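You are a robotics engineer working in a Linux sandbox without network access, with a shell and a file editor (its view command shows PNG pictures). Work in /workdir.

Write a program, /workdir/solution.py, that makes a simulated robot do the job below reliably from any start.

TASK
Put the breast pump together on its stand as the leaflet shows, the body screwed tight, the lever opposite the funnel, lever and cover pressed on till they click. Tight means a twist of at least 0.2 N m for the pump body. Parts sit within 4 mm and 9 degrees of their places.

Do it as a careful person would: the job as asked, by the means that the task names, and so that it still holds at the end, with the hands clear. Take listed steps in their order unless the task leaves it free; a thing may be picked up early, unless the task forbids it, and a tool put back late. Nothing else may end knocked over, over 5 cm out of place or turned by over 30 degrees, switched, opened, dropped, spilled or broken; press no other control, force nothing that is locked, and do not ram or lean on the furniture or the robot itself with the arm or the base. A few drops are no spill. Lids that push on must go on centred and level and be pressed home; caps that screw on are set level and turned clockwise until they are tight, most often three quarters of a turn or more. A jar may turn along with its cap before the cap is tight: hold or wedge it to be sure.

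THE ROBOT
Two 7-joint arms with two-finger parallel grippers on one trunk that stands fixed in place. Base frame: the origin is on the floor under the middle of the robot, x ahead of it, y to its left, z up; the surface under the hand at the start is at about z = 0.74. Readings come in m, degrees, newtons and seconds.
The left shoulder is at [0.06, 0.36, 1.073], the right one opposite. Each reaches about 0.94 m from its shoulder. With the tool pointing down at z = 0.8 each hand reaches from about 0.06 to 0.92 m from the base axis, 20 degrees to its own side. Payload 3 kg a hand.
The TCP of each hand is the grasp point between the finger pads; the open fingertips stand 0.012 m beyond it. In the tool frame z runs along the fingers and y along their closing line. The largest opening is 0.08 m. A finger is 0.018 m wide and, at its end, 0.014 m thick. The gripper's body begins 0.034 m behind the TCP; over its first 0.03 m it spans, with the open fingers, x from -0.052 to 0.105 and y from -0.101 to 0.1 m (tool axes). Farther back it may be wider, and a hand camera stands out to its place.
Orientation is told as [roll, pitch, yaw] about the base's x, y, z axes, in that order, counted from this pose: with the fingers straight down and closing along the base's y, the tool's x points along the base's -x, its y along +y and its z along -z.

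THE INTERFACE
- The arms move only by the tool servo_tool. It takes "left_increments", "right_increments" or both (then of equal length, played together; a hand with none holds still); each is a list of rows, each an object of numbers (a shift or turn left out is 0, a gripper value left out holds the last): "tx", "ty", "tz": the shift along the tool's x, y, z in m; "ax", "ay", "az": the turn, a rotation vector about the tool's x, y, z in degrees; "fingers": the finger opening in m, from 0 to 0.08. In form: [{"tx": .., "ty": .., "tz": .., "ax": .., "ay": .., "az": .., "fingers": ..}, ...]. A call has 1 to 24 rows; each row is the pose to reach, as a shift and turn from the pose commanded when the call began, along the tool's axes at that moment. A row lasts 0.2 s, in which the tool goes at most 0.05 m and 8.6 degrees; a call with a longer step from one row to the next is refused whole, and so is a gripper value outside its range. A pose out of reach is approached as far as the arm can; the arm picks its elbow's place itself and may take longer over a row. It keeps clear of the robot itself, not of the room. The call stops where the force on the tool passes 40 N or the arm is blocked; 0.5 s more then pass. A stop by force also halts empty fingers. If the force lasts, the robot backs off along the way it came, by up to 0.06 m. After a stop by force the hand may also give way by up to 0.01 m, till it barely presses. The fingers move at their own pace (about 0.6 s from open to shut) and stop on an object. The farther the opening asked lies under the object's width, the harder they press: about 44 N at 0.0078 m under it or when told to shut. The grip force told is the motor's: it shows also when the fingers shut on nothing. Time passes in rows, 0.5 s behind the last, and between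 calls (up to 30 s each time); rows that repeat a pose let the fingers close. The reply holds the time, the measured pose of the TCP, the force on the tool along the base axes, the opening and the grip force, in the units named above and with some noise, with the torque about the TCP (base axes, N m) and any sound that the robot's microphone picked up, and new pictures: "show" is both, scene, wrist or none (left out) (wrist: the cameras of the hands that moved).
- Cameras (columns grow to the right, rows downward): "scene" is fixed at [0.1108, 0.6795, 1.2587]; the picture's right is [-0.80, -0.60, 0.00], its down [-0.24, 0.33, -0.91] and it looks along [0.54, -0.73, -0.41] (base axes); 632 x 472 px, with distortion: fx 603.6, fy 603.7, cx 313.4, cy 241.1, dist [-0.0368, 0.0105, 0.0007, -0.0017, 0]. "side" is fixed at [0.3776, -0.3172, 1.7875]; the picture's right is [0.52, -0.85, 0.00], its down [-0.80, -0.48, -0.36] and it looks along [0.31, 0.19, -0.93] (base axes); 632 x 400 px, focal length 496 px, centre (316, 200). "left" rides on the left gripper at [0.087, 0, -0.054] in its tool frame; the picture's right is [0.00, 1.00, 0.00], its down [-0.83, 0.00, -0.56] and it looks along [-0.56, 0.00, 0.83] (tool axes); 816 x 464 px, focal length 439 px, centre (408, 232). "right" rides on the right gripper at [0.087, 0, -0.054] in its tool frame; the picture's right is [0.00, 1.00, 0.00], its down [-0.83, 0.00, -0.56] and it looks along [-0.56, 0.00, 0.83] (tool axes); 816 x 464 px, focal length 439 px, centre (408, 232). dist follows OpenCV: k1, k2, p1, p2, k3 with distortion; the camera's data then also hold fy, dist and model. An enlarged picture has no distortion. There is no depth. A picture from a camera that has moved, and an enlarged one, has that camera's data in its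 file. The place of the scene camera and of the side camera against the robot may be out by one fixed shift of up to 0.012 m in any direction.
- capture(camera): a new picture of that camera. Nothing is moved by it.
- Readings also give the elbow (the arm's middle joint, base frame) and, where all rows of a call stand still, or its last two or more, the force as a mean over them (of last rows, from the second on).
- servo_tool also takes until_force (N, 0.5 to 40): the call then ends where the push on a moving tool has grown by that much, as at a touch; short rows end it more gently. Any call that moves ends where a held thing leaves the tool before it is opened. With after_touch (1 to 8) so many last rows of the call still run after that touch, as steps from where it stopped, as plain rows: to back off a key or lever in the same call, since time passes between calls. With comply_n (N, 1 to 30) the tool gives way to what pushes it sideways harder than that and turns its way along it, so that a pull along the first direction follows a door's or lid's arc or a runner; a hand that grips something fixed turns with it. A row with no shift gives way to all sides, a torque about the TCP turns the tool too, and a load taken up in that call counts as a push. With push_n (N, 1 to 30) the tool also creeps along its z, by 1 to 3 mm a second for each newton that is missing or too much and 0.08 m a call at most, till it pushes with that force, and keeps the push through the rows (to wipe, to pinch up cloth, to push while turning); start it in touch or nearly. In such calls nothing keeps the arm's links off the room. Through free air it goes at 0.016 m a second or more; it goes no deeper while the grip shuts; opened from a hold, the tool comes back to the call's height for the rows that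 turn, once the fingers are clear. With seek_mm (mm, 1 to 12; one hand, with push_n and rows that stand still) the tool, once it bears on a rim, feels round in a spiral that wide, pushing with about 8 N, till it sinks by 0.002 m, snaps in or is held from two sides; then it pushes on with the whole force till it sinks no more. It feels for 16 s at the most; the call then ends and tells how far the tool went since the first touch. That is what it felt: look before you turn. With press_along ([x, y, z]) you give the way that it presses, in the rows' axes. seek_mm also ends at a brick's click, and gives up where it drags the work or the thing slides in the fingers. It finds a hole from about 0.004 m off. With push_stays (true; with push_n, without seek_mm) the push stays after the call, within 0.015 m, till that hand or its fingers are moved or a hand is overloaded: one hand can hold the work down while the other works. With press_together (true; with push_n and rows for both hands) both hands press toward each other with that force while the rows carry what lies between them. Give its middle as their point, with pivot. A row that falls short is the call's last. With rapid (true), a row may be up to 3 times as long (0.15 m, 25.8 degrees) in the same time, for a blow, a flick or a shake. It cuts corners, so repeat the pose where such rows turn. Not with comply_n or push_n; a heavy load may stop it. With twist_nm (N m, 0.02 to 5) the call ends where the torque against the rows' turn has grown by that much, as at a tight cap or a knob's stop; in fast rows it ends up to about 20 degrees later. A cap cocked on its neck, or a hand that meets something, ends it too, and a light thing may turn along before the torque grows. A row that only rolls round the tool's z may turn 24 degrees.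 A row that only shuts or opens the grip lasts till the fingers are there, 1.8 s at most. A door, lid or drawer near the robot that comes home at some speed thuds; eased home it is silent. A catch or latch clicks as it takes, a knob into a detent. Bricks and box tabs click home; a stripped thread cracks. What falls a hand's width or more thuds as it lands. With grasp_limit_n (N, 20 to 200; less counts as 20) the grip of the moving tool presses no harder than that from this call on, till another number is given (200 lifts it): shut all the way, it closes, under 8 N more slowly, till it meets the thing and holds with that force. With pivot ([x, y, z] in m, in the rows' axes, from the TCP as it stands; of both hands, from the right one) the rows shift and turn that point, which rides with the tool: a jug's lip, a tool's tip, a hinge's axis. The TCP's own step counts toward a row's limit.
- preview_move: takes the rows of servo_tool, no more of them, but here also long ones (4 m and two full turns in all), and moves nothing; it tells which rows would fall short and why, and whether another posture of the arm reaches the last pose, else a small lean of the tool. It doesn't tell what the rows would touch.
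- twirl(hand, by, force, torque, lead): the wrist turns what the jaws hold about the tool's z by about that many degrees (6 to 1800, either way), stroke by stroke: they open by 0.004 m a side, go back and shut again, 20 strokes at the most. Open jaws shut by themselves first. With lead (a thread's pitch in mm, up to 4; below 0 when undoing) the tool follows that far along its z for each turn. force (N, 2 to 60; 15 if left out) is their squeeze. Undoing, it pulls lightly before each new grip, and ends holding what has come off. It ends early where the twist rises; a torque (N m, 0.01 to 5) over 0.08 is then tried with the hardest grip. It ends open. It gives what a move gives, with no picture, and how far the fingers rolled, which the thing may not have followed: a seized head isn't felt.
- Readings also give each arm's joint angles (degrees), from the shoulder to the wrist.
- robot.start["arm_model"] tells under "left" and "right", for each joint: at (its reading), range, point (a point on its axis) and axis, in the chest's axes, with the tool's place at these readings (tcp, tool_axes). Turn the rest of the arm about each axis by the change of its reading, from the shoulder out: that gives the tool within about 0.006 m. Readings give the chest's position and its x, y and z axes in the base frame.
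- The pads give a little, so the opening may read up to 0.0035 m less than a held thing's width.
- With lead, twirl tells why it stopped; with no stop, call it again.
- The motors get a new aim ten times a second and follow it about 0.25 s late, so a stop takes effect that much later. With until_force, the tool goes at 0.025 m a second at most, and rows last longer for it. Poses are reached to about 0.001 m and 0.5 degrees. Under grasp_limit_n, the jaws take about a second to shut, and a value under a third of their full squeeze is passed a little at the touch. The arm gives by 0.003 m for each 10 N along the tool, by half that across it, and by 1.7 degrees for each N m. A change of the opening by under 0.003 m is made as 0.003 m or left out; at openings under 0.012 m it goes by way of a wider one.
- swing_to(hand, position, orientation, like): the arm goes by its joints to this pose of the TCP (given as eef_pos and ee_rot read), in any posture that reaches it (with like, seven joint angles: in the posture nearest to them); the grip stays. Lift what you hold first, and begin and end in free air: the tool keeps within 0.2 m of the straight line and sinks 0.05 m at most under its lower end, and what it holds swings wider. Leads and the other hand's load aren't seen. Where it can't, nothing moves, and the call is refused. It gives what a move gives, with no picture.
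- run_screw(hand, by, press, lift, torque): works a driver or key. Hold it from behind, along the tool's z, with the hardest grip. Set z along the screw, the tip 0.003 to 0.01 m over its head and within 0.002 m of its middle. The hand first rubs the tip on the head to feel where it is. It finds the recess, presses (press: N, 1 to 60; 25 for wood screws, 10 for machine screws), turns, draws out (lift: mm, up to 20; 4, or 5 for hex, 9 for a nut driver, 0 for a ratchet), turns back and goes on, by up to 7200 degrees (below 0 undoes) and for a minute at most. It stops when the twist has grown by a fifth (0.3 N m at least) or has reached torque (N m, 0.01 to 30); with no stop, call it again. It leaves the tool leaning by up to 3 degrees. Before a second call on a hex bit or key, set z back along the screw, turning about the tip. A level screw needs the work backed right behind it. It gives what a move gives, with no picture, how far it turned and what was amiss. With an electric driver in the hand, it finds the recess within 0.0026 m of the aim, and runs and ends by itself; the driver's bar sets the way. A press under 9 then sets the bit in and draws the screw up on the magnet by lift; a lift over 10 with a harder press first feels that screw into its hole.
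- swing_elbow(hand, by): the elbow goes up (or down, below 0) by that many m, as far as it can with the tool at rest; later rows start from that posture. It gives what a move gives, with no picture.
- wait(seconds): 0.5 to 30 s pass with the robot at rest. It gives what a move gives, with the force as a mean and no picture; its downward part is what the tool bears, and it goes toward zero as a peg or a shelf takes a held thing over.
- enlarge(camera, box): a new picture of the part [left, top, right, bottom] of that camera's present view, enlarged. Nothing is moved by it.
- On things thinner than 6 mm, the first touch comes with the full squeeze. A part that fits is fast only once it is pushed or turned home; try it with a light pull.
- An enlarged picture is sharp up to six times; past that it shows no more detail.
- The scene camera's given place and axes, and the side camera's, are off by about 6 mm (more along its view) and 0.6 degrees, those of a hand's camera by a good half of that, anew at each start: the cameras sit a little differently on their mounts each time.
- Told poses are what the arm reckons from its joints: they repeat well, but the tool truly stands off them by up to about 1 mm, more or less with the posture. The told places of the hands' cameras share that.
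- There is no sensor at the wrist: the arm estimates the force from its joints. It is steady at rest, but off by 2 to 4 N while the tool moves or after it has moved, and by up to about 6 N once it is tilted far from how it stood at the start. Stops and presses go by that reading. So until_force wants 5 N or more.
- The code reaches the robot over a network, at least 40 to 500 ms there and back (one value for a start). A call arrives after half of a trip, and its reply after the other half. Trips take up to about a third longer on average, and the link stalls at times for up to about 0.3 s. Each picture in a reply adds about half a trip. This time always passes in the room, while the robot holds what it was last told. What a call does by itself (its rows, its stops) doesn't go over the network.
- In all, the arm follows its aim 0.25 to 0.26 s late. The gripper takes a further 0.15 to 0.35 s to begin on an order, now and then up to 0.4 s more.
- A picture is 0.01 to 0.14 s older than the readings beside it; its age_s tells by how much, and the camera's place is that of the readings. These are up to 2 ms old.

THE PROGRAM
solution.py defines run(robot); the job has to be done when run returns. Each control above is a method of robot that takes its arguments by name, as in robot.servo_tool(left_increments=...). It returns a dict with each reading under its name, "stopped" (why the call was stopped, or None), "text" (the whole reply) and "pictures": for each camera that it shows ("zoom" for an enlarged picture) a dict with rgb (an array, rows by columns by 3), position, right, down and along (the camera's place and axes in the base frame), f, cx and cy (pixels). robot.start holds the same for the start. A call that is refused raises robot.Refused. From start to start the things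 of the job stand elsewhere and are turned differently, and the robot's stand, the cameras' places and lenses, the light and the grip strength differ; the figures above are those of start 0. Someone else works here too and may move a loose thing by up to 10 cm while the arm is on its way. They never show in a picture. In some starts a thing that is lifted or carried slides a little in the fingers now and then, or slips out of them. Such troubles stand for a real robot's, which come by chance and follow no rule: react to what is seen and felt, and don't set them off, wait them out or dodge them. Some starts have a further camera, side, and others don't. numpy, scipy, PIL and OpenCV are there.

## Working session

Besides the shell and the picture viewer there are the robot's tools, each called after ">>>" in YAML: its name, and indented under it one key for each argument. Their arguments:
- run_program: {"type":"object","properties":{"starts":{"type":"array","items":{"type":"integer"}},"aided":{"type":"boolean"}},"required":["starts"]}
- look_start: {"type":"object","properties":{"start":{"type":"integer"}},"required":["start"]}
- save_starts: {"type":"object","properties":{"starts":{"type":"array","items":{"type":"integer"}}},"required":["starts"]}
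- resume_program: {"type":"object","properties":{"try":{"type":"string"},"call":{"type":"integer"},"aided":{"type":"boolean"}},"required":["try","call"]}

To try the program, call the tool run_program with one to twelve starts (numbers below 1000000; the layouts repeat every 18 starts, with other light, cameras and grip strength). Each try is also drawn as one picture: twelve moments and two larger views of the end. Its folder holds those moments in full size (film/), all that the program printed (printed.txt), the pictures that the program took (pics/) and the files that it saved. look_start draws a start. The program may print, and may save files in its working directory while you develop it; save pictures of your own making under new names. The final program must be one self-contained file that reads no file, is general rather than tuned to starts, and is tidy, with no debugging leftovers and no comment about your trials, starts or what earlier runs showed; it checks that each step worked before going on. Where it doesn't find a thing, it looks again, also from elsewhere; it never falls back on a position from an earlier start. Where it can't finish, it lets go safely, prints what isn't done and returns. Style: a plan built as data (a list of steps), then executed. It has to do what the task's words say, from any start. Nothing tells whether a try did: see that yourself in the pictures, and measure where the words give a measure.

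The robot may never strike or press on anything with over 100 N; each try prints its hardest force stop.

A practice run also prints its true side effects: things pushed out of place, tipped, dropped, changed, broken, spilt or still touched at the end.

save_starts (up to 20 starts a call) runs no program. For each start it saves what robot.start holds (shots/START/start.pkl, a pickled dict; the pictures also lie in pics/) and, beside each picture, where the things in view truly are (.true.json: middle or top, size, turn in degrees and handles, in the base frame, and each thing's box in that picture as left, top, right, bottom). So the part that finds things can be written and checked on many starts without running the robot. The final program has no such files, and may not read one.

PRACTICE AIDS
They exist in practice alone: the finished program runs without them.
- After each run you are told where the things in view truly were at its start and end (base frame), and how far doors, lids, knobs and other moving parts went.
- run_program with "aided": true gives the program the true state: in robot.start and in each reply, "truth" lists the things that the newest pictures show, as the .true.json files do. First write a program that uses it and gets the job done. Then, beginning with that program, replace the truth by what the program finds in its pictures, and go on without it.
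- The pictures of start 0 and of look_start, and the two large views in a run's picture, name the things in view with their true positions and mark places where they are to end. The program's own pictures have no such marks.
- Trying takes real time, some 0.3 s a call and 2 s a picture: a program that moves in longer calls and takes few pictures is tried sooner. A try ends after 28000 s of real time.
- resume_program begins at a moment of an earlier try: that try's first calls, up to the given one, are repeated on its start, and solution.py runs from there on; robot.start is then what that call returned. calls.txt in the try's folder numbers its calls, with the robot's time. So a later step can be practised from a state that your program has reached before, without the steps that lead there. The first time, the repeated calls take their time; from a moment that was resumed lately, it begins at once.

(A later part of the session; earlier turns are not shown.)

```bash
cd /workdir && cat src/h_fetch.py src/f_hand.py
```

```text
# ------------------------------------------------------------------ getting a part into the right hand

def runs(costs):
    """For each grasp, the least cost among those that differ from it only by the turn round the band."""
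    return np.repeat(costs.reshape(-1, len(SPINS)).min(1), len(SPINS))


def cheapest(choices):
    return min(choices, key=lambda choice: choice[0], default=[np.inf])


class Handling(Bench):
    def holder(self):
        return next((hand for hand in self.hands if hand.load), None)

    def taking(self, hand, name, wanted=0):
        """What it costs, for each grasp that has a finite cost in `wanted`, to take a part from where it lies."""
        part, grasps = self.things[name], grasps_of(name)
        tools = part.pose @ grasps.poses
        slant, roll = angle(tools[:, :3, 2], -Z), np.abs(90 - angle(tools[:, :3, 1], Z))
        costs = np.where((slant < 62) & (roll < 40), (slant / 35) ** 2 + (roll / 20) ** 2, np.inf)
        costs += grasps.costs + np.where(np.isfinite(wanted), 0, np.inf) + 6 * hand.unseen(part.shape, grasps.poses) ** 2
        return self.appraise(hand, tools, opened(grasps.widths), costs, self.cloud(part))

    def setting(self, hand, name, goals):
        """What it costs, for each grasp, to set a part in its place. Several goals differ only by their spin."""
        grasps, cloud = grasps_of(name), self.cloud(self.things[name])
        costs = self.appraise(hand, goals[0] @ grasps.poses, eased(grasps.widths), grasps.seating, cloud, 0)[1]
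        return (runs(costs) if len(goals) > 1 else costs) + grasps.costs

    def bringing(self, hand, goals, costs=0):
        """The least cost of putting the load at one of the goals, the tool's pose there and the posture before it."""
        tools = goals @ inv(hand.hold)
        joints, costs = self.appraise(hand, tools, eased(hand.girth), costs + np.zeros(len(tools)), self.cloud(), -3 * MM)
        return cheapest(zip(costs + np.abs(joints - hand.joints).max(1) / 300, tools, joints))

    def fetch(self, name, goals, hands):
        """Gets a part into one of the hands so that it can be set at a goal. Returns that hand, its pose and posture."""
        grasps = grasps_of(name)
        for _ in range(8):
            setting = {hand: self.setting(hand, name, goals) if hand in hands else grasps.costs + np.inf
                       for hand in self.hands}
            hand = self.holder() or self.pick(name, setting)
            if hand:
                held = hand.hold @ grasps.poses[np.isfinite(setting[hand])]
                cost, tool, joints = self.bringing(hand, goals)
                if np.isfinite(cost) and ((norm(held[:, :3, 3]) < 0.015) & (angle(held[:, :3, 2], Z) < 25)).any():
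                    return hand, tool, joints
                if not self.hand_over(hand, name, setting[hand.other]):
                    self.put_aside(hand)
        raise Setback(f"no good hold on the {name} was found")

    def pick(self, name, setting):
        """Picks a part up: to set it in its place, else to pass it on, else to lay it somewhere handier."""
        part, grasps, choices = self.things[name], grasps_of(name), []
        for hand in self.hands:
            joints, costs = self.taking(hand, name, setting[hand])
            k = np.argmin(costs + setting[hand])
            choices.append((costs[k] + setting[hand][k], hand, k, joints[k]))
        for hand in self.hands if cheapest(choices)[0] > 12 else ():
            joints, costs = self.taking(hand, name)
            order = np.argsort(costs)[:np.isfinite(costs).sum()]
            choices += [(20 + costs[k], hand, k, joints[k]) for k in order[:1]]
            for k in order[grasps.poses[order, 2, 2] > -0.6][:120]:
                taken = self.alongside(name, grasps.poses[k], grasps.widths[k], setting[hand.other]).min()
                choices.append((4 + costs[k] + taken, hand, k, joints[k]))
        cost, hand, k, joints = cheapest(choices)
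        log("fetch", name, hand.name, cost, grasps.widths[k], grasps.poses[k][:3, 3] * 1000, grasps.poses[k][:3, 2], [s.min() for s in setting.values()])
        if not np.isfinite(cost):
            raise Unreachable(f"the {name} can't be reached")
        self.travel(hand, backed(part.pose @ grasps.poses[k], HOVER), joints, opened(grasps.widths[k]))
        if not self.inspect(hand, part):
            return None
        self.close_on(hand, part.pose @ grasps.poses[k], grasps.widths[k], part.shape)
        hand.take_on(part)
        up = Z if part.points[:, 2].min() < TABLE + 0.08 else part.pose[:3, 2]
        hand.move(frame(0.012 * up) @ hand.aim, 6 * MM)
        hand.move(hand.arm.toward(hand.aim, hand.joints, 0.05 * up)[0], 0.02)
        self.check_load(hand, self.close_views([hand], part.points))
        return hand

    def close_on(self, hand, tool, width, shape):
        hand.move(backed(tool, 0.04), opening=opened(width))
        stopped = hand.slide(tool, 5 * MM, until_force=14)
        if stopped and not close_to(hand.tool, tool, 3, 3):
            raise Setback(f"the {hand.name} hand met something on its way to a part")
        hand.grip(width, shape)
        log("grip", hand.width * 1000, width * 1000, difference(tool, hand.tool)[0] * 1000, _S["last"][hand.name + "_grasp_force"])
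        if not (0.3 if shape.soft else 0.6) * width - 2 * MM < hand.width < width + 9 * MM:
            hand.open(opened(width))
            raise Setback(f"the {hand.name} hand didn't get hold of a part")

    def check_load(self, hand, views):
        """Measures how the load sits in the fingers."""
        part, tool = hand.load, hand.tool
        slips = [np.eye(4)] + [turn(tool[:3, 1], tilt, tool[:3, 3]) for tilt in (-12, 12, -25, 25, -45, 45)]
        slips += [frame(sign * 6 * MM * tool[:3, k]) for k in (0, 2) for sign in (-1, 1)]
        slips += [turn(tool[:3, k], tilt, tool[:3, 3]) for k in (0, 2) for tilt in (-15, 15)]
        found = refit([part], LOOSE, views, self.things.values(), slips)
        log("in hand", found, difference(hand.hold, inv(hand.tool) @ part.pose)[0] * 1000, difference(hand.hold, inv(hand.tool) @ part.pose)[1], shot(views, [part], self))
        if found < 0.33:
            raise Setback("the part in the hand can't be made out")
        hand.take_on(part)

    def alongside(self, name, held, width, costs):
        """Adds to the grasps' costs how near they bring the gripper to one that holds the part already."""
        grasps, costs = grasps_of(name), np.where(costs < costs.min() + 3, costs, np.inf)
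        holder = thinned(np.vstack([thing.points for thing in gripper(held, width)]), 7 * MM)
        for back in (0, 0.03):
            live = np.isfinite(costs)
            room = finger_room(backed(grasps.poses[live], back), opened(grasps.widths[live]), holder).min(0)
            costs[live] += np.where(room > 6 * MM, 6 * np.exp(-np.abs(room) / 0.008), np.inf)
        return costs

    def meeting(self, giver, grasp):
        """Where the giver holds its load out so that the other hand can take it by the grasp."""
        taker, held = giver.other, inv(giver.hold)
        across = unit(held[:3, 2] - grasp[:3, 2])
        shared = unit(np.cross(across, np.cross(held[:3, 2] + grasp[:3, 2] + 0.01 * held[:3, 0], across)))
        local = inv(frame(giver.load.shape.centre, np.c_[np.cross(across, shared), across, shared]))
        level = frame(rotation=np.c_[giver.side * X, -giver.side * Y, -Z])
        turns = np.array([turn(Z, yaw) @ turn(X, roll) @ turn(Y, pitch) @ level @ local
                          for yaw, roll, pitch in box((-30, 0, 30), (-25, 0, 25), (-50, -25, 0, 20))])
        obstacles = cKDTree(self.cloud())
        spots = [spot_ for spot_ in box((0.44, 0.53, 0.62), (-0.18, -0.09, 0, 0.09, 0.18), (0.9, 0.97, 1.08))
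                 if obstacles.query(spot_)[0] > 0.11]
        poses = np.concatenate([frame(spot_) @ turns for spot_ in spots])
        tools = poses @ held, poses @ grasp
        (giving, one), (taking, two) = giver.arm.solve(tools[0]), taker.arm.solve(tools[1])
        costs = one + two + taker.arm.solve(backed(tools[1], HOVER), taking)[1] / 4 + 8 * poses[:, 2, 3]
        for k in np.argsort(costs)[:min(600, np.isfinite(costs).sum())]:
            gaps = norm(giver.arm.spheres(giving[[k]])[0, :, None] - taker.arm.spheres(taking[[k]])[0])
            if ((gaps - Arm.RADII - Arm.RADII[:, None]).min() > 0.04 and self.clearances(giver, giving[[k]], obstacles) > 0.045
                    and self.clearances(taker, taking[[k]], obstacles) > 0.045):
                log("meeting", costs[k], poses[k][:3, 3], giving[k], taking[k])
                return tools[0][k], giving[k], taking[k]
        return None

    def hand_over(self, giver, name, setting):
        """Passes the load to the other hand, if that can then set it in its place. Tells whether it did."""
        taker, part, grasps = giver.other, giver.load, grasps_of(name)
        costs = self.alongside(name, inv(giver.hold), giver.girth, setting)
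        cost, grasp, width = cheapest(zip(costs, grasps.poses, grasps.widths))
        log("hand over", cost, grasp[:3, 0])
        meeting = np.isfinite(cost) and self.meeting(giver, grasp)
        if not meeting:
            return False
        tool, giving, taking = meeting
        self.travel(giver, tool, giving)
        giver.busy = True
        self.travel(taker, backed(part.pose @ grasp, HOVER), taking, opened(width))
        self.check_load(giver, self.close_views([giver, taker], part.points))
        self.close_on(taker, part.pose @ grasp, width, part.shape)
        giver.open(opened(giver.girth))
        taker.take_on(part)
        giver.draw_back(HOVER)
        self.check_load(taker, self.close_views([taker, giver], part.points))
        return True

    def free_spot(self, part):
        """A place on the table that both arms reach well, with room round it."""
        spots = np.vstack([part.centre[:2], np.mgrid[0.38:0.76:0.01, -0.26:0.27:0.01].reshape(2, -1).T])
        free = cKDTree(self.cloud(part)[:, :2]).query(spots)[0]
        inland = ndimage.map_coordinates(self.table_top, ((spots - CORNER) / CELL).T[::-1], order=0)
        reach = np.max([norm(spots - hand.arm.points[0, :2]) for hand in self.hands], axis=0)
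        merit = (np.minimum(free, 0.15) + 0.3 * np.minimum(inland, 0.15) - 1.5 * norm(spots - (0.55, 0)) ** 2
                 - 3 * np.maximum(reach - 0.73, 0) - (np.minimum(free, inland) < part.shape.radius + 0.015))
        merit[0] += 0.025
        return frame(np.r_[spots[np.argmax(merit)], TABLE])

    def lay_down(self, hand, tool, joints):
        """Lowers the load till the table bears it, and lets go."""
        part = hand.load
        self.travel(hand, frame(0.07 * Z) @ tool, joints)
        unloaded = hand.force
        hand.move(frame(0.025 * Z) @ tool, 0.015)
        hand.slide(tool, 4 * MM, until_force=14)
        self.push(hand, -Z, 5, unloaded, hand.tool[2, 3] - tool[2, 3] + 3 * MM)
        hand.let_go()
        part.pose = frame((TABLE - part.points[:, 2].min()) * Z) @ part.pose

    def put_aside(self, hand):
        """Lays the load on a free spot: upright if it can, else in another rest, else as it hangs."""
        shape, spot_ = hand.load.shape, self.free_spot(hand.load)
        hanging = frame(rotation=FINGERS_DOWN) @ hand.hold
        hanging = frame(-np.r_[spot(hanging, shape.centre)[:2], carry(hanging, shape.points)[:, 2].min()]) @ hanging
        rests = [(12, hanging)] + [(3 * (rest[2, 2] < 0.999), rest @ spin) for rest in shape.rests
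                                   for spin in (SPINS if shape.round and abs(rest[2, 2]) < 0.999 else SPINS[:1])]
        goals = np.concatenate([spot_ @ SPINS[::4] @ rest for _, rest in rests])
        slant = angle((goals @ inv(hand.hold))[:, :3, 2], -Z)
        costs = np.repeat([cost for cost, _ in rests], len(SPINS[::4])) + np.where(slant < 65, (slant / 35) ** 2, np.inf)
        cost, tool, joints = self.bringing(hand, goals, costs)
        log("aside", cost, spot_[:3, 3])
        if not np.isfinite(cost):
            raise Setback("there is no room to put a part down")
        self.lay_down(hand, tool, joints)

    def push(self, hand, direction, force, unloaded, farthest):
        """Leans along a direction till the arm bears that force or something clicks."""
        start, clicks = hand.tool[:3, 3], self.clicks
        for _ in range(25):
            missing, gone = force - (unloaded - hand.force) @ direction, (hand.tool[:3, 3] - start) @ direction
            log("push", force - missing, gone * 1000, "give", (hand.aim - hand.tool)[:3, 3] @ direction * 1000, hand.force - unloaded, hand.width * 1000)
            if missing < 2 or gone > farthest or self.clicks > clicks:
                break
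            goal = frame(min(0.33 * missing, 3) * MM * direction) @ hand.aim
            if hand.servo(straight(hand.aim, goal, 2 * MM) + [goal] * 2):
                break


# ------------------------------------------------------------------ the hands

HOVER = 0.075


class Setback(Exception):
    """Something didn't go as planned. The step is tried again after a fresh look."""


class Unreachable(Setback):
    """No hand can take a part from where it lies."""


class Refusal(Setback):
    """The robot refused a call, and nothing moved."""


def straight(start, end, stride):
    shift, spin = difference(start, end)
    count = int(max(norm(shift) / stride, norm(spin) / min(8, 600 * stride))) + 1
    return [start @ twist(np.r_[shift, spin * DEG] * (k + 1) / count) for k in range(count)]


def between(start, end, step):
    return np.linspace(start, end, int(np.abs(end - start).max() / step) + 2)[1:]


def close_to(pose, other, millimetres, degrees):
    shift, spin = difference(pose, other)
    return norm(shift) < millimetres * MM and norm(spin) < degrees


class Hand:
    """An arm with its gripper and its camera.

    `aim` is the pose last commanded and `tool` the one read. `load` is the part carried, `hold` its pose in the
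    tool's axes, and `girth` the free width of what is gripped. A hand that is `busy` doesn't make way.
    """

    def __init__(self, call, name, start):
        self.call, self.name, self.side = call, name, 1 if name == "left" else -1
        self.arm = Arm(start["arm_model"][name], frame(start["chest position"], np.transpose(start["chest axes"])))
        self.camera, self.other, self.busy = Camera(), None, False
        self.load, self.hold, self.girth = None, None, 0
        self.read(start)
        self.aim = self.tool
        self.finder = View(start["pictures"][name], self.camera)
        self.eye = inv(self.tool) @ self.finder.told

    def read(self, reply):
        position, angles, self.joints, self.width, self.force, self.torque = (
            np.array(reply[f"{self.name}_{key}"], float)
            for key in ("eef_pos", "ee_rot", "joint angles", "grip_width", "contact_force", "ft_torque"))
        self.force = np.array(reply.get(f"{self.name}_mean force", self.force), float)
        self.tool = tool_pose(position, angles)
        if self.load:
            self.load.pose = self.tool @ self.hold
            if self.load.shape.soft:
                squeezed = min((self.width + 0.5 * MM) / self.girth, 1)
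                self.load.squash = inv(self.hold) @ np.diag([1, squeezed, 1, 1]) @ self.hold

    def take_on(self, thing):
        self.load, self.hold = thing, inv(self.tool) @ thing.pose

    def forget(self):
        if self.load:
            self.load.squash = np.eye(4)
        self.load = None

    def servo(self, poses, opening=None, **options):
        """Runs through the poses, a row each. Returns why the arm stopped early, or None."""
        for first in range(0, len(poses), 20):
            batch = poses[first:first + 20]
            rows = [dict(zip(("tx", "ty", "tz", "ax", "ay", "az"), np.concatenate(difference(self.aim, pose)).tolist()))
                    for pose in batch]
            if opening is not None:
                rows[0]["fingers"] = float(opening)
            stopped = self.call("servo_tool", **{f"{self.name}_increments": rows}, **options)["stopped"]
            if stopped:
                return stopped
            self.aim = batch[-1]
        return None

    def slide(self, goal, stride=0.03, **options):
        return self.servo(straight(self.aim, goal, stride), **options)

    def move(self, goal, stride=0.03, **options):
        """Goes straight to a pose in free air."""
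        for _ in range(3):
            stopped = self.slide(goal, stride, **options)
            if stopped:
                raise Setback(f"the {self.name} arm was stopped: {stopped}")
            if close_to(self.tool, goal, 2, 1):
                return
            self.servo([self.aim])
            if close_to(self.tool, goal, 2, 1):
                return
            self.aim = self.tool
        if not close_to(self.tool, goal, 5, 2.5):
            raise Setback(f"the {self.name} arm fell short")

    def go(self, joints):
        """Goes to a posture. Rows let the elbow wander when the tool turns far, so such ways are swung."""
        tools = self.arm.tools(between(self.joints, joints, 1.5))
        far = not close_to(self.tool, tools[-1], 500, 20) or abs(joints[2] - self.joints[2]) > 15
        try:
            stopped = self.swing(tools[-1], joints) if far else self.follow(tools)
        except Refusal:
            stopped = self.follow(tools)
        if stopped:
            raise Setback(f"the {self.name} arm was stopped: {stopped}")

    def swing(self, tool, joints):
        stopped = self.call("swing_to", hand=self.name, position=tool[:3, 3].tolist(),
                            orientation=tool_angles(tool).tolist(), like=joints.tolist())["stopped"]
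        self.aim = self.tool if stopped else tool
        return stopped

    def follow(self, tools):
        rows = [self.aim]
        for tool, following in zip(tools, [*tools[1:], None]):
            if following is None or not close_to(rows[-1], following, 39, 7.9):
                rows += straight(rows[-1], tool, 0.04)
        return self.servo(rows[1:])

    def grip(self, girth, shape):
        self.girth = girth
        self.servo([self.aim], 0, grasp_limit_n=30 if shape.soft else 200)

    def open(self, width):
        self.forget()
        self.girth = 0
        self.servo([self.aim], width)

    def draw_back(self, distance):
        self.slide(self.arm.behind(self.aim, self.joints, 0.02)[0], 0.01)
        self.slide(self.arm.behind(self.aim, self.joints, distance - 0.02)[0])
        self.busy = False

    def let_go(self, distance=HOVER, opening=0):
        """Takes the strain off the arm, opens the fingers and draws them back."""
        if not close_to(self.aim, self.tool, 1, 1):
            self.slide(self.tool, 3 * MM)
        self.open(max(opening, eased(self.girth), eased(self.width + 2 * MM)))
        self.draw_back(distance)

    def hull(self):
        """Points on the gripper and its load, in the tool's axes."""
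        points = [thing.points for thing in gripper(np.eye(4), self.width)]
        if self.load:
            points.append(carry(self.hold, self.load.shape.points))
        return thinned(np.vstack(points), 0.02)

    def cloud(self, joints=None):
        """Points on the whole arm, as it stands or in another posture."""
        joints = np.atleast_2d(self.joints if joints is None else joints)
        ball = unit(np.array([corner for corner in box(*[(-1, 0, 1)] * 3) if any(corner)], float))
        links = self.arm.spheres(joints)[:, :, None] + Arm.RADII[:, None, None] * ball
        return np.vstack([links.reshape(-1, 3), carry(self.arm.tools(joints), self.hull()).reshape(-1, 3)])

    def unseen(self, shape, grasps):
        """For each grasp, the share of the shape that would be out of the camera's view."""
        local = carry(inv(grasps @ self.eye), shape.points[::len(shape.points) // 40])
        return (np.abs(local[..., :2]) * self.finder.f > local[..., 2:] * self.finder.size / 2).any(-1).mean(1)

    def as_view(self, picture, play):
        return View(picture, self.camera, fingers(self.tool, self.width) + gripper(self.other.tool, self.other.width), play)

    def look(self):
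        return self.as_view(self.call("capture", camera=self.name)["pictures"][self.name], POSTURE)

    def zoom(self, points, border=12 * MM, play=FIXED):
        """An enlarged view of some points."""
        self.finder.told, self.finder.nudge, size = self.tool @ self.eye, np.eye(4), self.finder.size
        pixels, depth = self.finder.project(points)
        spread = border * self.finder.f / np.median(depth)
        low, high = np.clip(pixels.min(0) - spread, 0, size), np.clip(pixels.max(0) + spread, 0, size)
        span = size * np.clip(((high - low) / size).max(), 1 / 6, 1)
        corner = np.clip((low + high - span) / 2, 0, size - span)
        reply = self.call("enlarge", camera=self.name, box=np.r_[corner, corner + span].astype(int).tolist())
        return self.as_view(reply["pictures"]["zoom"], play)
```

```bash
cd /workdir && cat src/e_arm.py src/c_fit.py
```

```text
# ------------------------------------------------------------------ reach and clearance

FINGERS_DOWN = np.diag([-1.0, 1.0, -1.0])
EASY = np.array([0, 0, 0, 110, 0, 55, -45.0])
FUSS = np.array([1 / 150, 0, 1 / 45, 1 / 150, 1 / 90, 1 / 90, 1 / 220])


def tool_pose(position, angles=(0, 0, 0)):
    return frame(position, Rotation.from_euler("xyz", angles, degrees=True).as_matrix() @ FINGERS_DOWN)


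def tool_angles(pose):
    return Rotation.from_matrix(pose[:3, :3] @ FINGERS_DOWN).as_euler("xyz", degrees=True)


def backed(tools, distance):
    return tools @ frame(-distance * Z)


class Arm:
    """The arm's kinematics, for stacks of postures in degrees."""
    RADII = np.array([70] * 3 + [65] * 4 + [58] * 3 + [52] * 2) * MM

    def __init__(self, model, chest):
        self.at = np.array(model["at"], float)
        self.low, self.high = np.array(model["range"], float).T + [[6], [-6]]
        self.low[3] = max(self.low[3], 40)
        self.points, self.axes = carry(chest, np.array(model["point"])), unit(np.array(model["axis"]) @ chest[:3, :3].T)
        self.tool = chest @ frame(model["tcp"], Rotation.from_matrix(np.transpose(model["tool_axes"])).as_matrix())
        self.roll = np.sign(self.axes[6] @ self.tool[:3, 2])

    def chain(self, joints):
        pose = np.tile(np.eye(4), (len(joints), 1, 1))
        points, axes = [], []
        for point, axis, change in zip(self.points, self.axes, (joints - self.at).T * DEG):
            points.append(spot(pose, point))
            axes.append(pose[:, :3, :3] @ axis)
            spin = np.zeros((4, 4))
            spin[:3] = np.c_[np.cross(np.eye(3), axis), np.cross(point, axis)]
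            pose = pose @ (np.eye(4) + np.multiply.outer(np.sin(change), spin)
                           + np.multiply.outer(1 - np.cos(change), spin @ spin))
        return np.stack(points, 1), np.stack(axes, 1), pose @ self.tool

    def tools(self, joints):
        return self.chain(joints)[2]

    def roll_room(self, joints, way):
        """How many degrees the wrist can still roll: way is 1 for clockwise, as seen along the tool, or -1."""
        return self.high[6] - joints[..., 6] if way * self.roll > 0 else joints[..., 6] - self.low[6]

    def spheres(self, joints):
        points, axes, tools = self.chain(joints)
        shoulder, bend, elbow, wrist = (points[:, k] for k in (0, 2, 3, 5))
        forearm = axes[:, 4] * ((elbow - wrist) * axes[:, 4]).sum(1, keepdims=True)
        return np.stack([(shoulder + bend) / 2, bend, elbow] + [wrist + share * forearm for share in (0.8, 0.6, 0.4, 0.2)]
                        + [wrist + side * axes[:, 5] for side in (-0.05, 0, 0.05)]
                        + [spot(tools, -back * Z) for back in (0.16, 0.215)], 1)

    def solve(self, tools, near=None):
        """Postures that reach the poses, and their awkwardness: infinite for a pose out of reach."""
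        joints = np.array(np.broadcast_to(EASY if near is None else near, (len(tools), 7)), float)
        if not len(tools):
            return joints, np.zeros(0)
        if near is None:
            joints[:, 0] = bearing(spot(tools, -0.2 * Z) - self.points[0]) * np.sign(self.axes[0, 2])
        for lap in range(45 if near is None else 12):
            points, axes, now = self.chain(joints)
            swing = Rotation.from_matrix(tools[:, :3, :3] @ np.swapaxes(now[:, :3, :3], 1, 2)).as_rotvec()
            miss = np.c_[(tools - now)[:, :3, 3] / 0.3, swing]
            slopes = np.concatenate([np.cross(axes, now[:, None, :3, 3] - points) / 0.3, axes], axis=2)
            wish = (EASY - joints) * FUSS ** 2 * 1200 * DEG * (near is None and lap < 38)
            wish[:, 6] = 0
            rest = miss - np.einsum("nji,nj->ni", slopes, wish)
            pull = np.linalg.solve(np.swapaxes(slopes, 1, 2) @ slopes + 0.003 * np.eye(6), rest[..., None])
            step = (wish + (slopes @ pull)[..., 0]) / DEG
            step *= np.minimum(1, 20 / (np.abs(step).max(1, keepdims=True) + 1e-9))
            if near is None and lap < 3:
                step = np.outer((swing * axes[:, 6]).sum(1) / DEG, np.eye(7)[6])
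            joints[:, :6] = np.clip(joints + step, self.low, self.high)[:, :6]
            joints[:, 6] += step[:, 6]
            if near is None:
                joints[:, 6] = EASY[6] + wrap(joints[:, 6] - EASY[6])
        spare = np.minimum(joints - self.low, self.high - joints)
        cost = (((joints - EASY) * FUSS) ** 2).sum(1) + 2 * np.exp(-np.abs(spare) / 10).sum(1)
        return joints, np.where((norm(miss) < 0.004) & (spare[:, 6] >= 0), cost, np.inf)

    def toward(self, tool, near, shift):
        """A pose shifted as far along a way as the arm reaches, and the posture there."""
        tools = np.array([frame(share * shift) @ tool for share in np.linspace(1, 0, 11)])
        joints, costs = self.solve(tools, near)
        k = np.argmax(np.r_[np.isfinite(costs[:-1]), True])
        return tools[k], joints[k]

    def behind(self, tool, near, distance):
        return self.toward(tool, near, -distance * tool[:3, 2])


def finger_room(tools, widths, cloud):
    """The least distances from the fingers, and from the rest of the gripper, to a cloud of points."""
    room = np.full((2, len(tools)), 0.05)
    widths = np.broadcast_to(widths, len(tools))
    for k, back in enumerate(inv(tools)):
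        local = carry(back, cloud)
        local = local[(local[:, 2] < 0.03) & (np.abs(local[:, 1]) < 0.15)]
        if len(local):
            room[1, k] = PALM.field(local).min()
            local[:, 1] = np.abs(local[:, 1]) - widths[k] / 2
            room[0, k] = FINGER.field(local).min()
    return room


def table_room(tools, widths):
    """The heights over the table of the fingers, and of the rest of the gripper."""
    up, height = tools[:, 2, :3].copy(), tools[:, 2, 3] - TABLE
    palm = (up @ np.vstack(PALM.chunks).T).min(1)
    up[:, 1] = -np.abs(up[:, 1])
    return height + [(up @ np.vstack(FINGER.chunks).T).min(1) + up[:, 1] * widths / 2, palm]


def thinned(points, spacing):
    return points[np.unique((points / spacing).round() @ (1, 1e4, 1e8), return_index=True)[1]]


# ------------------------------------------------------------------ ways to hold the parts

AROUND = np.arange(0, 360, 15)
SPINS = np.array([turn(Z, around) for around in np.arange(0, 360, 7.5)])
ANY_PITCH = tuple(range(-165, 181, 15))
ACROSS = tuple(pitch for pitch in ANY_PITCH if 60 <= abs(pitch) <= 120)


def grip_pose(height, around, pitch, depth):
    return backed(frame(height * MM * Z) @ turn(Z, around) @ turn(Y, 180 + pitch), depth * MM)


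@dataclass
class Band:
    """A girdle by which a part can be held, in mm. Up to `seat` degrees of pitch it serves to fit the part.

    The fingers close across the girdle or, if `rim` gives its radius, on its two faces.
    """
    height: float
    width: float
    seat: float = -1
    cost: float = 0
    depths: tuple = (3.5, 7)
    place: np.ndarray = field(default_factory=lambda: np.eye(4))
    play: float = 1.5
    pitches: tuple = ANY_PITCH
    rim: float = 0

    def poses(self, pitch, depth):
        if self.rim:
            edge = frame((self.rim * MM, 0, self.height * MM)) @ turn(X, 90 * np.sign(pitch))
            return SPINS @ edge @ grip_pose(0, 0, abs(pitch), depth)
        return self.place @ SPINS @ grip_pose(self.height, 0, pitch, depth)


def on_handle(x, z, lean, cost=1.5):
    place = frame(np.array([x, 0, z]) * MM) @ turn(Y, lean)
    return Band(0, 8.2, cost=cost, depths=(5, 8), place=place, play=2.5, pitches=ACROSS)


def on_rim(radius, low, high, cost=1.5):
    return Band((low + high) / 2, high - low, cost=cost, depths=(0, 6), pitches=ACROSS, rim=radius)


BANDS = {
    "stand": [Band(35, 64, seat=45)],
    "bottle": [Band(88.5, 37, seat=30), Band(59, 53, seat=60, cost=0.5), Band(40, 53), Band(15, 53, cost=0.3)],
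    "valve": [Band(20, 16, seat=30, depths=(7, 8.5)), Band(13, 36, cost=0.5), Band(5, 30.4, cost=0.3)],
    "body": [Band(66, 50, seat=0), Band(64, 50, cost=0.2), Band(8.5, 46.8), Band(35, 26, cost=0.2),
             Band(-10, 26.8, cost=0.6, place=PORT), on_rim(21, 0, 18), on_rim(21, 57, 80)],
    "diaphragm": [Band(20.5, 43, seat=15, depths=(8.5,)), Band(20, 43), Band(7, 36.4, cost=0.3)],
    "stem": [Band(34, 12, seat=45), Band(20, 12, cost=0.2), Band(1.5, 26.6, cost=1)],
    "lever": [Band(11, 51, seat=0), on_handle(-59.5, -25, 9), on_handle(-61, -40, 0), on_handle(-60.5, -52, 0),
              on_handle(-62, -63, 11, 2), on_handle(-62, -63, 23, 3), on_handle(-53, -1, 26, 2),
              on_handle(-61, -40, -12, 2.5), on_rim(23, 0, 22.8, 0)],
    "funnel": [Band(56.5, 55.8, seat=0, depths=(8.5,)), Band(52, 59.8, cost=1.2), Band(20, 25), Band(9, 19.6, cost=0.3)],
    "cushion": [Band(41, 48.8, seat=15, depths=(8.5,)), Band(41, 48.8, cost=0.5), Band(7, 13.6, cost=0.3)],
    "cover": [Band(17, 18, seat=15, depths=(5.5, 7.5)), Band(20, 18, cost=0.3), Band(7, 62, cost=0.5, depths=(7, 9.5))],
}


@dataclass
class Grasps:
    """Tool poses in a part's axes. They come in runs that differ only by the turn round the band."""
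    poses: np.ndarray
    widths: np.ndarray
    costs: np.ndarray
    seating: np.ndarray


def opened(width):
    return np.minimum(width + 14 * MM, 0.08)


def eased(width):
    return np.minimum(width + 8 * MM, 0.08)


@cache
def grasps_of(name):
    shape, runs = SHAPES[name], []
    for band_ in BANDS[name]:
        for pitch, depth in itertools.product(band_.pitches, band_.depths):
            poses = band_.poses(pitch, depth)
            tried, width = poses[:1] if shape.round else poses, band_.width * MM
            fits = finger_room(tried, width + 2 * band_.play * MM, shape.points)[0] > 0
            for back in (0, 0.012, 0.03):
                room = finger_room(backed(tried[fits], back), opened(width), shape.points)
                fits[fits] = (room[0] > 0) & (room[1] > 4 * MM)
            cost = np.where(fits, band_.cost + 0.1 * (depth - band_.depths[0]), np.inf)
            seating = (pitch / 20) ** 2 if abs(pitch) <= band_.seat else np.inf
            if fits.any():
                runs.append((poses, *(np.full(len(poses), value) for value in (width, cost, seating))))
    return Grasps(*(np.concatenate(column) for column in zip(*runs)))


# ------------------------------------------------------------------ fitting outlines to pictures

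def slack(shift, rise, lean, spin):
    """How far a pose is expected to be off: sideways and upward in mm, leaning and spinning in degrees."""
    return np.array([shift * MM, shift * MM, rise * MM, lean * DEG, lean * DEG, spin * DEG])


FIXED = slack(1e-3, 1e-3, 1e-3, 1e-3)
STANDING = slack(8, 0.4, 0.2, 15)
LYING = slack(8, 1.5, 4, 15)
LOOSE = slack(5, 5, 8, 8)
POSTURE = slack(0.5, 0.5, 0.06, 0.06)
MOUNT = slack(4, 4, 0.5, 0.5)


@dataclass(eq=False)
class Camera:
    """Holds the correction from a camera's told pose to its true one."""
    mount: np.ndarray = field(default_factory=lambda: np.eye(4))


class View:
    def __init__(self, picture, camera, blockers=(), play=POSTURE):
        self.picture, self.camera, self.blockers, self.play = picture, camera, list(blockers), play
        self.f, self.middle = picture["f"], np.array([picture["cx"], picture["cy"]]) - 0.5
        axes = Rotation.from_matrix(np.c_[picture["right"], picture["down"], picture["along"]]).as_matrix()
        self.told = frame(picture["position"], axes)
        self.size = np.array(picture["rgb"].shape[1::-1])
        self.nudge = np.eye(4)

    @property
    def pose(self):
        return self.told @ self.camera.mount @ self.nudge

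    @cached_property
    def tones(self):
        return np.log(cv2.GaussianBlur(np.asarray(self.picture["rgb"], np.float32), (0, 0), 0.7) + 120)

    @cached_property
    def grain(self):
        return np.median(norm(self.tones[2::4, ::4] - self.tones[:-2:4, ::4]))

    def project(self, points):
        local = carry(inv(self.pose), np.atleast_2d(points))
        depth = np.maximum(local[:, 2], 1e-3)
        return self.middle + self.f * local[:, :2] / depth[:, None], depth

    def covers(self, pixels, border=3):
        return ((pixels > border) & (pixels < self.size - 1 - border)).all(-1)


class Trace:
    """A thing's outline in one view, and the picture's edges found across it."""

    def __init__(self, thing, view, others, reach, spacing=1):
        self.thing, self.view = thing, view
        eye, form = view.pose[:3, 3], thing.pose @ thing.squash
        local, tangents = thing.shape.outline(spot(inv(form), eye), spacing)
        points = carry(form, local)
        pixels, depth = view.project(points)
        along = view.project(carry(form, local + tangents * 0.1 * MM))[0] - pixels
        seen = np.flatnonzero(view.covers(pixels) & (norm(along) * depth > 0.02 * MM * view.f))
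        for other in view.blockers + [t for t in others if t is not thing]:
            if len(seen):
                seen = seen[~other.hides(points[seen] + unit(eye - points[seen]) * MM, eye)]
        self.local, self.pixels = carry(thing.squash, local[seen]), pixels[seen]
        self.across = unit(along[seen])[:, ::-1] * [1, -1]
        self.scale = depth[seen] / view.f
        if len(seen):
            self.offsets, self.strength = self.edges(int(np.clip(reach / np.median(self.scale), 5, 70)))

    def edges(self, span, keep=6):
        steps = np.arange(-span - 2, span + 3)
        line = self.pixels[:, None] + steps[:, None] * self.across[:, None]
        sideways = (self.across[:, ::-1] * [1, -1] * np.clip(0.35 * MM / self.scale, 0.5, 2)[:, None])[:, None]
        tones = np.mean([cv2.remap(self.view.tones, (line + k * sideways).astype(np.float32), None, cv2.INTER_CUBIC,
                                   borderMode=cv2.BORDER_REPLICATE) for k in range(-2, 3)], axis=0)
        slope = norm(tones[:, 2:] - tones[:, :-2])
        low, mid, high = slope[:, :-2], slope[:, 1:-1], slope[:, 2:]
        floor = 3 * self.view.grain + 0.012 + 0.35 * ndimage.maximum_filter1d(mid, 9, axis=1)
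        strength = np.where((mid > low) & (mid >= high), mid ** 3 / (mid ** 3 + floor ** 3), 0)
        offsets = steps[2:-2] + np.clip(0.5 * (high - low) / np.maximum(2 * mid - low - high, 1e-9), -0.5, 0.5)
        best = np.argsort(-strength, axis=1)[:, :keep]
        return np.take_along_axis(offsets, best, 1), np.take_along_axis(strength, best, 1)

    def misses(self, blur):
        """The outline's points now, how far the edges lie from them, and how well each edge matches."""
        points = carry(self.thing.pose, self.local)
        pixels = self.view.project(points)[0]
        moved = ((pixels - self.pixels) * self.across).sum(1)
        miss = (self.offsets - moved[:, None]) * self.scale[:, None]
        blur = np.hypot(blur, 0.5 * self.scale)
        return points, pixels, miss, self.strength * np.exp(-0.5 * (miss / blur[:, None]) ** 2), blur

    def pull(self, blur):
        points, pixels, miss, match, blur = self.misses(blur)
        total = match.sum(1)
        slant = ((pixels - self.view.middle) * self.across).sum(1) / self.view.f
        direction = np.c_[self.across, -slant] @ self.view.pose[:3, :3].T
        return points, direction, (match * miss).sum(1) / (total + 1e-9), 0.15 * total / (total + 0.15) / blur ** 2

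    def support(self):
        return self.misses(0.4 * MM)[3].max(1)


def fit(groups, views, others=(), reach=6 * MM, spacing=1, cameras=(), anchors=(), rounds=3):
    """Moves groups of things, given as (things, slack), till their outlines lie on the views' edges.

    Listed cameras have their mounts corrected too; anchors are (thing, view) pairs known to be in place.
    Returns the traces of the things.
    """
    owner = {thing: k for k, (things, _) in enumerate(groups) for thing in things}
    blocks = list(range(len(groups))) + list(views) + list(cameras)
    columns = {block: np.arange(6 * k, 6 * k + 6) for k, block in enumerate(blocks)}
    prior = np.concatenate([s for _, s in groups] + [v.play for v in views] + [MOUNT] * len(cameras)) ** -2.0
    gone = np.zeros(len(prior))
    scene = list(owner) + [thing for thing in others if thing not in owner]
    for view in views:
        view.nudge = np.eye(4)
    for lap in range(rounds):
        span = max(reach / 2 ** lap, 1.5 * MM)
        traces = [Trace(thing, view, scene, span, spacing) for thing in owner for view in views
                  if view.covers(view.project(thing.shape.points[::40] @ thing.pose[:3, :3].T + thing.pose[:3, 3])[0]).any()]
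        traces = [t for t in traces + [Trace(thing, view, (), span) for thing, view in anchors] if len(t.local) > 5]
        for blur in np.geomspace(span / 2.5, max(span / 10, 0.2 * MM), 7):
            pivots = [things[0].centre for things, _ in groups]
            matrix, vector = np.diag(prior), -prior * gone
            for k, (things, _) in enumerate(groups):
                if all(thing.shape.round for thing in things):
                    spin = np.r_[0, 0, 0, things[0].pose[:3, 2]]
                    matrix[np.ix_(columns[k], columns[k])] += 1e7 * np.outer(spin, spin)
            for trace in traces:
                points, direction, miss, weight = trace.pull(blur)
                eye = trace.view.pose
                by_eye = -np.c_[direction @ eye[:3, :3], np.cross(points - eye[:3, 3], direction) @ eye[:3, :3]]
                terms = {trace.view.camera: by_eye, trace.view: by_eye}
                if trace.thing in owner:
                    terms[owner[trace.thing]] = np.c_[direction, np.cross(points - pivots[owner[trace.thing]], direction)]
                used = np.concatenate([columns[block] for block in terms if block in columns])
                slopes = np.hstack([term for block, term in terms.items() if block in columns])
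                matrix[np.ix_(used, used)] += slopes.T @ (slopes * weight[:, None])
                vector[used] += slopes.T @ (weight * miss)
            step = 1.4 * np.linalg.solve(matrix, vector)
            gone += step
            for thing, k in owner.items():
                thing.pose = twist(step[columns[k]], pivots[k]) @ thing.pose
            for view in views:
                view.nudge = view.nudge @ twist(step[columns[view]])
            for camera in cameras:
                camera.mount = camera.mount @ twist(step[columns[camera]])
    return traces


def support(traces, things):
    """The share of the things' visible outlines that lies on edges."""
    matches = np.concatenate([np.zeros(3)] + [trace.support() for trace in traces if trace.thing in things])
    return matches.mean()


def nudges(size):
    return [np.eye(4)] + [frame(sign * size * axis) for axis in (X, Y) for sign in (-1, 1)]


def refit(things, play, views, others, changes, enough=0.6):
    """Fits a group from several changes of its pose, till one is supported well enough; keeps the best."""
    starts, best = [thing.pose for thing in things], (-1, None)
    for change, reach in [(changes[0], 2.5 * MM)] + [(change, 6 * MM) for change in changes]:
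        for thing, start in zip(things, starts):
            thing.pose = change @ start
        found = support(fit([(things, play)], views, others, reach), things)
        if found > best[0] + 0.025:
            best = found, [thing.pose for thing in things]
        if best[0] > enough:
            break
    for thing, pose in zip(things, best[1]):
        thing.pose = pose
    return best[0]
```

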